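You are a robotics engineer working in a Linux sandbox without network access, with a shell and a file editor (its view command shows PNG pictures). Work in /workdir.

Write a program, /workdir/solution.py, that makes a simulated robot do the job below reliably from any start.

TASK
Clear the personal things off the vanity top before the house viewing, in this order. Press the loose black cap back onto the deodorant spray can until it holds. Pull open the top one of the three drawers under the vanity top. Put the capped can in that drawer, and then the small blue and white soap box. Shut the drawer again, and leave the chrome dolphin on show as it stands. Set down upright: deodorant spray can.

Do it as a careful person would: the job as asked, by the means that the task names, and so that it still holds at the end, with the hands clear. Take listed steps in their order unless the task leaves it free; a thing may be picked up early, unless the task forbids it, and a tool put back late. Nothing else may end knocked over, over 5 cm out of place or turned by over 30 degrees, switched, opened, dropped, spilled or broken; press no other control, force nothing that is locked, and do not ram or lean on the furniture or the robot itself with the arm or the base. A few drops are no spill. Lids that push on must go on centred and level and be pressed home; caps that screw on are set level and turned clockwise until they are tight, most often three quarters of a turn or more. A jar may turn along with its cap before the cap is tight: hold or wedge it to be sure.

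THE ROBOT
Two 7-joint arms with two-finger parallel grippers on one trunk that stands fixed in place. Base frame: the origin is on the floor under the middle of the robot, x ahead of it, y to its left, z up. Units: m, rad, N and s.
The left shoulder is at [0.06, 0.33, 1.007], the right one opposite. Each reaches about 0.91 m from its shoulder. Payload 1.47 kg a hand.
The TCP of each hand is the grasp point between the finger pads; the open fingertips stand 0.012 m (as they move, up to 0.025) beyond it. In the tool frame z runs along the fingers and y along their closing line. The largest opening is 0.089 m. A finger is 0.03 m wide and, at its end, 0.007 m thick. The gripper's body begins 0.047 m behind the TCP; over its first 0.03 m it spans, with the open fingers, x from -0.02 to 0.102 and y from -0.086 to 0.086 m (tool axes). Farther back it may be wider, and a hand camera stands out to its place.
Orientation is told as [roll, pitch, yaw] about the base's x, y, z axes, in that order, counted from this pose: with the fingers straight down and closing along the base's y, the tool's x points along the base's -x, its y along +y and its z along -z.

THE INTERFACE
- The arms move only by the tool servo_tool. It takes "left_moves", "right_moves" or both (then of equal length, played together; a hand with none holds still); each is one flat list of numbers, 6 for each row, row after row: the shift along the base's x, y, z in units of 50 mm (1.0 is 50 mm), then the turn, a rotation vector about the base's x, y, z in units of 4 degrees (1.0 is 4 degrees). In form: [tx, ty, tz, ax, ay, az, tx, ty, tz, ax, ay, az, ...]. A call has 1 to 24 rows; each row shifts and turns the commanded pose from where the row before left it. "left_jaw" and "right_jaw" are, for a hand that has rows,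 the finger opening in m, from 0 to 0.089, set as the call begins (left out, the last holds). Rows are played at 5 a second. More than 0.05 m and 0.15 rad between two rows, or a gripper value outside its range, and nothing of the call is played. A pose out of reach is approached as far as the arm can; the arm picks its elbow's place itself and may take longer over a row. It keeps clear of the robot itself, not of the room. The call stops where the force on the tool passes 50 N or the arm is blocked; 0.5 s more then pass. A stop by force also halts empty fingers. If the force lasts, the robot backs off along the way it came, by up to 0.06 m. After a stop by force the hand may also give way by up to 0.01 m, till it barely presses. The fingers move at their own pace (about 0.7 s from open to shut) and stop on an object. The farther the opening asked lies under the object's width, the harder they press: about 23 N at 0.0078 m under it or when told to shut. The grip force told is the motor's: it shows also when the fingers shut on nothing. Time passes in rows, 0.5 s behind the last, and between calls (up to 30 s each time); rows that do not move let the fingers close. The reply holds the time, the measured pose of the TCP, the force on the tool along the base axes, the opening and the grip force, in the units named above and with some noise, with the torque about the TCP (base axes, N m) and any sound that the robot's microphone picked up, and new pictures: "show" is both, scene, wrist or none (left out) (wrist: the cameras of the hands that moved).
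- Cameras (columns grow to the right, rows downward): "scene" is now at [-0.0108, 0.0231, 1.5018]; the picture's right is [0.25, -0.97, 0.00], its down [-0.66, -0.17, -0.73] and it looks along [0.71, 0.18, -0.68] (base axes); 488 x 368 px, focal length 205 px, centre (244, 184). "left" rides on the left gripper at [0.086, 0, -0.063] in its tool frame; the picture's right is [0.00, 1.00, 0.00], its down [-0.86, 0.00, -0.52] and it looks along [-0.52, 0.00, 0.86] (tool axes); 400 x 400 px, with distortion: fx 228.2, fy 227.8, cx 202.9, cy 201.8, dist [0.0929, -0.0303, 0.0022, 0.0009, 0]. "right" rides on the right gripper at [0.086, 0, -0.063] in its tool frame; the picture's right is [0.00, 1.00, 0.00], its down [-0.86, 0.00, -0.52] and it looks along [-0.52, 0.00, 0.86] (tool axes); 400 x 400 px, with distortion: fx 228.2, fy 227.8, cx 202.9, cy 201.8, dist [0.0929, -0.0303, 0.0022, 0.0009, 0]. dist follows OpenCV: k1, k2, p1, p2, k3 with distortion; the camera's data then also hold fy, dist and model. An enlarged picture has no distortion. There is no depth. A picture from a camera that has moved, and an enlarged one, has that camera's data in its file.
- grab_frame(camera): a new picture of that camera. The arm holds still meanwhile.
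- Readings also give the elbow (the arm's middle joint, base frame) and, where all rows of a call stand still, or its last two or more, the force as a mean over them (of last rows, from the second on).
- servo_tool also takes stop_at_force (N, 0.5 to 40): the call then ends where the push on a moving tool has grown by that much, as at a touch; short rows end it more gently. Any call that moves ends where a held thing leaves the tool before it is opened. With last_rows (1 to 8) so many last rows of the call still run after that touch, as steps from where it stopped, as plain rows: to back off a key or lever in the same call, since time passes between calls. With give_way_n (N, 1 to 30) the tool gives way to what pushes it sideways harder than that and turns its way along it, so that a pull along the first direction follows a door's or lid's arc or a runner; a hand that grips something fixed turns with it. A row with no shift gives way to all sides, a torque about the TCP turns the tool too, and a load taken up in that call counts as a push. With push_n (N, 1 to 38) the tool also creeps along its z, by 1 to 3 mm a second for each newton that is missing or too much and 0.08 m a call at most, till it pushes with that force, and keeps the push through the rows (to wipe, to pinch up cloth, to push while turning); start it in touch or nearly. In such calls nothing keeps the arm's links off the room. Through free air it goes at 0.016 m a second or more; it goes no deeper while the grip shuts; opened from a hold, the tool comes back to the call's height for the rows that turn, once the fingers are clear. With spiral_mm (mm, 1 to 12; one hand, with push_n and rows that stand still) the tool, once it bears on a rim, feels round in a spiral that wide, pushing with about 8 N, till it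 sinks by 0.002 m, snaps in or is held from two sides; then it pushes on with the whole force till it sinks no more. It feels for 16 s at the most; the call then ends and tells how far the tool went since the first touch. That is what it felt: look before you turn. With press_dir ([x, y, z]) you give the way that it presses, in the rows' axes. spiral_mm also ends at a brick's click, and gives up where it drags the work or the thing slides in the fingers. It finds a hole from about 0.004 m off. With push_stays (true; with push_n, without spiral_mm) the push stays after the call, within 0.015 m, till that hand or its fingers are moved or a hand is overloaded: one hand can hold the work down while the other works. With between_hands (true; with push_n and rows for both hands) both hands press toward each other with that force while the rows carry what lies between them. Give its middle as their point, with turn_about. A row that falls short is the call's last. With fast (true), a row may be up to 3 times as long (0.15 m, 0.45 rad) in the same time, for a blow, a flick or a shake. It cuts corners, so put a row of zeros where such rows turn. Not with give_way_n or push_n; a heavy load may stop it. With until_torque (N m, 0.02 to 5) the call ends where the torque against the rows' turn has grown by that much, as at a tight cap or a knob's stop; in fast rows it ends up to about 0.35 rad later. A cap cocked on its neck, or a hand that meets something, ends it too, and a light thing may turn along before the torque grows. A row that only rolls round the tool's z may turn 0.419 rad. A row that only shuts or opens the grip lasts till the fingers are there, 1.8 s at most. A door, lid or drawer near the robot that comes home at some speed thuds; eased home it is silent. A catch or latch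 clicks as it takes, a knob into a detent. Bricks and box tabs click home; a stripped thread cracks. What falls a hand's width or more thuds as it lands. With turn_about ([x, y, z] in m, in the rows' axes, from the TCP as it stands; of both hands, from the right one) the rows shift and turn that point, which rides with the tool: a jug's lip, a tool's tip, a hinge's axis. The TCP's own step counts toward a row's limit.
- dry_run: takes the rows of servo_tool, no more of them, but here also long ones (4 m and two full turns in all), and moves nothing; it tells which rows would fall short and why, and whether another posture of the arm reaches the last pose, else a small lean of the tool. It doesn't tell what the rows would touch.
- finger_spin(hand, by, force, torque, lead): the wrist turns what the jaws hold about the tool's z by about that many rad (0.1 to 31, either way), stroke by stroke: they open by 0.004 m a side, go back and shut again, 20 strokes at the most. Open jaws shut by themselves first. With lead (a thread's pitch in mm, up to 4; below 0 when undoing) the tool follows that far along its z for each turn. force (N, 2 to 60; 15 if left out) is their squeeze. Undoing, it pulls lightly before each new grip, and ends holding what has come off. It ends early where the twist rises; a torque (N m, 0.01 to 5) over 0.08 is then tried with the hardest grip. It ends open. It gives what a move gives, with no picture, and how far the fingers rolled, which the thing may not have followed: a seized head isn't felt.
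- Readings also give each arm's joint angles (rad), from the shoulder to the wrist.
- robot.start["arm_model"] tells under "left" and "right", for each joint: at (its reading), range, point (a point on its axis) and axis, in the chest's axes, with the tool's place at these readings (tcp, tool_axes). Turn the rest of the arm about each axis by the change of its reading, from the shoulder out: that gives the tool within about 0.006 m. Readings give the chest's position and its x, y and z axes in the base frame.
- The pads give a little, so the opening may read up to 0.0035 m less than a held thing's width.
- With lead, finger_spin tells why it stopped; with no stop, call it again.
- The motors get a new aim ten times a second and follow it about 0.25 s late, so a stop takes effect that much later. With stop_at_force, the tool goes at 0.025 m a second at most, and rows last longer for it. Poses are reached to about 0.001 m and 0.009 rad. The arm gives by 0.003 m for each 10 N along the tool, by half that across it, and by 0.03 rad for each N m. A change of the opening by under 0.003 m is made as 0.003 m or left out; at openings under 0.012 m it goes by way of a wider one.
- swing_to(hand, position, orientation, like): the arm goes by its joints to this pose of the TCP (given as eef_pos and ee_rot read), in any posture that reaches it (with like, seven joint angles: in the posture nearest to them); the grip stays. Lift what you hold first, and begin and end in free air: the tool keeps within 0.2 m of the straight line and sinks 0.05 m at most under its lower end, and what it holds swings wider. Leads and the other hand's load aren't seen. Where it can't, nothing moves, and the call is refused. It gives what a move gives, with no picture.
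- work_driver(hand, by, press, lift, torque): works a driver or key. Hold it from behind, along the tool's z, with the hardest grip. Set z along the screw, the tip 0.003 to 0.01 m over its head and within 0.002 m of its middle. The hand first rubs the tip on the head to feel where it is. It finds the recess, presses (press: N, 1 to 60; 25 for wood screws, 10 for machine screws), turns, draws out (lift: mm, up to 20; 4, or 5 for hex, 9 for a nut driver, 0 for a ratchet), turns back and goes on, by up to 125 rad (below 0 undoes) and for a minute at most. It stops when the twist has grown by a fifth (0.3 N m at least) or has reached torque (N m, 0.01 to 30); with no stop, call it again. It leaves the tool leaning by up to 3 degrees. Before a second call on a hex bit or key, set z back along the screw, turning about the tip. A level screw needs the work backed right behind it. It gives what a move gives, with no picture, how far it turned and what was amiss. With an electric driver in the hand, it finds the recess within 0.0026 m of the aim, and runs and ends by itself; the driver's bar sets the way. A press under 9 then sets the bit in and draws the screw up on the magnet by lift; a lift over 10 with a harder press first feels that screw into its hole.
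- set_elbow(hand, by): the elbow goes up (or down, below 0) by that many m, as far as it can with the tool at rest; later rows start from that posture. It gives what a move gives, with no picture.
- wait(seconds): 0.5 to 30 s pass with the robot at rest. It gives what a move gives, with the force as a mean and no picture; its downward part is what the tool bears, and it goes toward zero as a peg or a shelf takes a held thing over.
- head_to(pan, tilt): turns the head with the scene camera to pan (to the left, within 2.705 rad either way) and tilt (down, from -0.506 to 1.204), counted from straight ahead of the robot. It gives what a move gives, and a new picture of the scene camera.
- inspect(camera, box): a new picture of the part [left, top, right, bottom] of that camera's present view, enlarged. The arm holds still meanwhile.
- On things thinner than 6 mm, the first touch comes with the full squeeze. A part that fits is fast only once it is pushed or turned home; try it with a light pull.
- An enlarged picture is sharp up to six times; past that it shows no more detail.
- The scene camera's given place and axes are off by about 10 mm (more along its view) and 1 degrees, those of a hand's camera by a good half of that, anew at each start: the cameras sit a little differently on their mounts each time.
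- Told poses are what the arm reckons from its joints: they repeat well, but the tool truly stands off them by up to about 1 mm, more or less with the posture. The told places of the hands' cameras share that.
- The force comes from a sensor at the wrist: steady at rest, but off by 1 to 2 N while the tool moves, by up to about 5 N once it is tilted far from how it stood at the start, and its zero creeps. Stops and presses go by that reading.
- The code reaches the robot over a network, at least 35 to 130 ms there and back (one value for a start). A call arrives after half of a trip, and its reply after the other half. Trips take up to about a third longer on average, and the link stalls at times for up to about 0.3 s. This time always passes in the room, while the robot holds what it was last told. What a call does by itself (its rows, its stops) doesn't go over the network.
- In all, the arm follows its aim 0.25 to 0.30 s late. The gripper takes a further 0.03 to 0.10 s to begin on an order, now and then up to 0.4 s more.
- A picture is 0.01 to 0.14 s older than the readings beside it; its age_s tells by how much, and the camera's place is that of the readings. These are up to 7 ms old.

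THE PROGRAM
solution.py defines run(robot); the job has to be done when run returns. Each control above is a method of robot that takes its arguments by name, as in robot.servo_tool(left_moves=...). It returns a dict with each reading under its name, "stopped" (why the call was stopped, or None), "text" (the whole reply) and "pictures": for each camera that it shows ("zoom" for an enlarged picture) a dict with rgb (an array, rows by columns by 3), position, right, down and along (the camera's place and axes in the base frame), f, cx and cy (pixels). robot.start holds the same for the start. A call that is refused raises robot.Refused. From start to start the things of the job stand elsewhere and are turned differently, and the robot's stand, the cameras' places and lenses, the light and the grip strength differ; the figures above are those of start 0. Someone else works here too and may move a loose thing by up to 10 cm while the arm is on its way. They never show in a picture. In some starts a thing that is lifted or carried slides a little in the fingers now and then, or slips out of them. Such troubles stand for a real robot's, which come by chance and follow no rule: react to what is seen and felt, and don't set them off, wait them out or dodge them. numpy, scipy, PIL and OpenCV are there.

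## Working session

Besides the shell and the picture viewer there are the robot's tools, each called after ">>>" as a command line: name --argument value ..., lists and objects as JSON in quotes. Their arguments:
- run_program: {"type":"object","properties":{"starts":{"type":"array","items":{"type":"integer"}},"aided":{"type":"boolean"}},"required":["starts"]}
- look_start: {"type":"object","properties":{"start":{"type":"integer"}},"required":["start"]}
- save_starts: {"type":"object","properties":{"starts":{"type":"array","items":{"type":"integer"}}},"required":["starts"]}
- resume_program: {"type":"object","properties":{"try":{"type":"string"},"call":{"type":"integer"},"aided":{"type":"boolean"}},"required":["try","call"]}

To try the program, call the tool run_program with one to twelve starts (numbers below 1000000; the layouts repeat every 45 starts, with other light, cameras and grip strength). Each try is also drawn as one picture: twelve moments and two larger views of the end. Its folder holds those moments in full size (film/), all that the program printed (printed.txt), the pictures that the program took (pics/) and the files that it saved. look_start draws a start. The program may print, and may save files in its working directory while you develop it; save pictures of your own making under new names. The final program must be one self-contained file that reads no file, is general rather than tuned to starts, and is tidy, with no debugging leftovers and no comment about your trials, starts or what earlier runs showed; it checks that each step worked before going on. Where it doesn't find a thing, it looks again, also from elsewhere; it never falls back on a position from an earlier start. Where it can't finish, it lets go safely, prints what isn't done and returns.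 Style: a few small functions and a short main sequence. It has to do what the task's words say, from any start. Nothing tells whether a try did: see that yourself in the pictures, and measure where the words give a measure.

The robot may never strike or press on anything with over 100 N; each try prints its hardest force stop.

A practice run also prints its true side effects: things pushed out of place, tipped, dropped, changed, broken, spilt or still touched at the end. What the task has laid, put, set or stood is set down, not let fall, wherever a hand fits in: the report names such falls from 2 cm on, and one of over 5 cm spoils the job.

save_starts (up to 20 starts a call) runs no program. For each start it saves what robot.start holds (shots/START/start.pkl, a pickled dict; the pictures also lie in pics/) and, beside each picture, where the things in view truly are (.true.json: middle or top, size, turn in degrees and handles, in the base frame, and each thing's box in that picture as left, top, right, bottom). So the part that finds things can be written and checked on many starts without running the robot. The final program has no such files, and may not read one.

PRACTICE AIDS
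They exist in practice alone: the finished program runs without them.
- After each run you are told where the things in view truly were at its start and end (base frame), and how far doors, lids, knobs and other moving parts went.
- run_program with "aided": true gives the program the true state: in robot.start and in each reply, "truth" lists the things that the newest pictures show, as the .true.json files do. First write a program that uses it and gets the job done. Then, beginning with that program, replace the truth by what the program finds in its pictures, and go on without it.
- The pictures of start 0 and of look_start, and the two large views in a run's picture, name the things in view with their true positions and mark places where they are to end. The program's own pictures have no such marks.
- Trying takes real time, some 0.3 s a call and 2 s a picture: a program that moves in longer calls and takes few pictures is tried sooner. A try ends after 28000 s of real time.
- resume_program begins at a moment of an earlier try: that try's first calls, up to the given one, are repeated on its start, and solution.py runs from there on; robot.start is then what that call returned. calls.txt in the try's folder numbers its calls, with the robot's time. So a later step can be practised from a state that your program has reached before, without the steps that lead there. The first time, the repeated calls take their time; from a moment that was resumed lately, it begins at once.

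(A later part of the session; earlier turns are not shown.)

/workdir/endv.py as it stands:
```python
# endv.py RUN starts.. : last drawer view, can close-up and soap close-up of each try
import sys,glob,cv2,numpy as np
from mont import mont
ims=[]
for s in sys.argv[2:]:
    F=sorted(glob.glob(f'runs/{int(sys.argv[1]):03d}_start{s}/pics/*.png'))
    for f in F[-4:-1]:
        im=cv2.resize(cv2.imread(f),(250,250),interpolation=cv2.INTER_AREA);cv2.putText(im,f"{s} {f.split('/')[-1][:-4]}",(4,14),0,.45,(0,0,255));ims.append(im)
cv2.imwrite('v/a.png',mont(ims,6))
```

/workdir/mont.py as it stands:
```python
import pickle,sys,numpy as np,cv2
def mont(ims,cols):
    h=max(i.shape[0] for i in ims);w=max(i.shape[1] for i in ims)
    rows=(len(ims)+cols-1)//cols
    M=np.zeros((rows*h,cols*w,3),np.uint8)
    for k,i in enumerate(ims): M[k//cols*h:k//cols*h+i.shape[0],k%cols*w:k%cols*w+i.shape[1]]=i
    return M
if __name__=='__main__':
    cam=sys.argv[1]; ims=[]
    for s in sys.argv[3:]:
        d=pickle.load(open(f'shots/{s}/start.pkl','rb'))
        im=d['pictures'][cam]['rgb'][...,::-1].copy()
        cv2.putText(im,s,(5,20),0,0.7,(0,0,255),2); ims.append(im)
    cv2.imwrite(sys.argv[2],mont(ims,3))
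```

View /workdir/v/b.png

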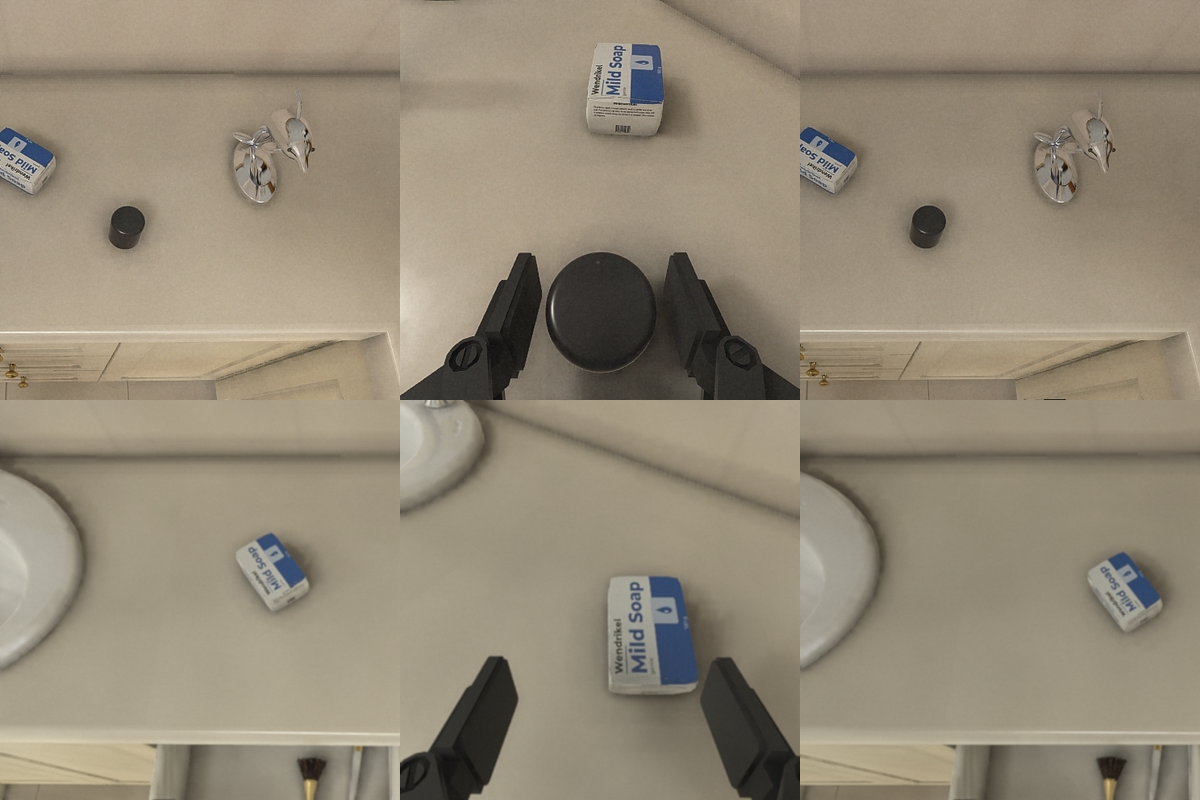

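```bash
cd /workdir; python endv.py 50 336 337 338 341 344 345 346 347; for r in 040 044 045 050; do for d in runs/${r}_start*; do [ -s $d/printed.txt ] && echo "$d: $(cat $d/printed.txt | tr '\n' ' ' | cut -c1-200)"; done; done; cmp solution.py runs/056_start357/solution.py && echo "solution.py is the file that was run"
```

```text
runs/040_start308: Not done (not found: capped can): put the can in, put the soap box in 
runs/040_start310: Not done (the capped can is no longer where it was): put the can in, put the soap box in 
runs/045_start329: Not done (not found: capped can): put the can in, put the soap box in 
runs/050_start339: Not done (not found: cap): cap the can, open the drawer, put the can in, put the soap box in 
runs/050_start340: Not done (the fingers did not close on the drawer): shut the drawer 
runs/050_start342: Not done (not found: can): cap the can, open the drawer, put the can in, put the soap box in 
runs/050_start343: Not done (the hand does not fit into the drawer with the soap box): put the soap box in 
solution.py is the file that was run
```

View /workdir/v/a.png

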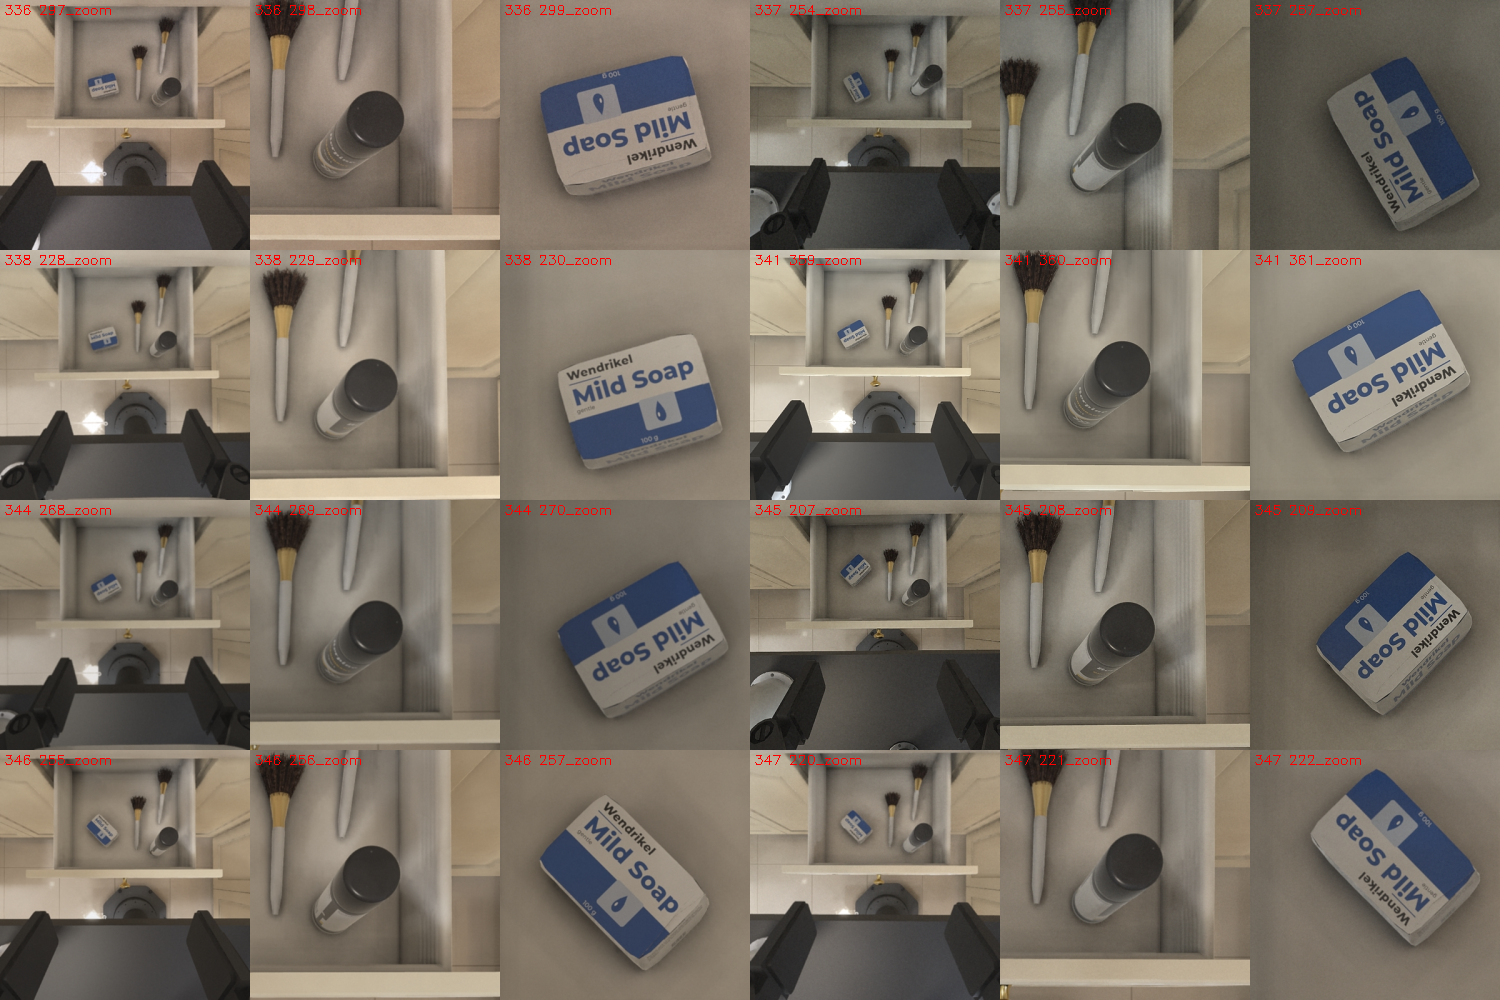

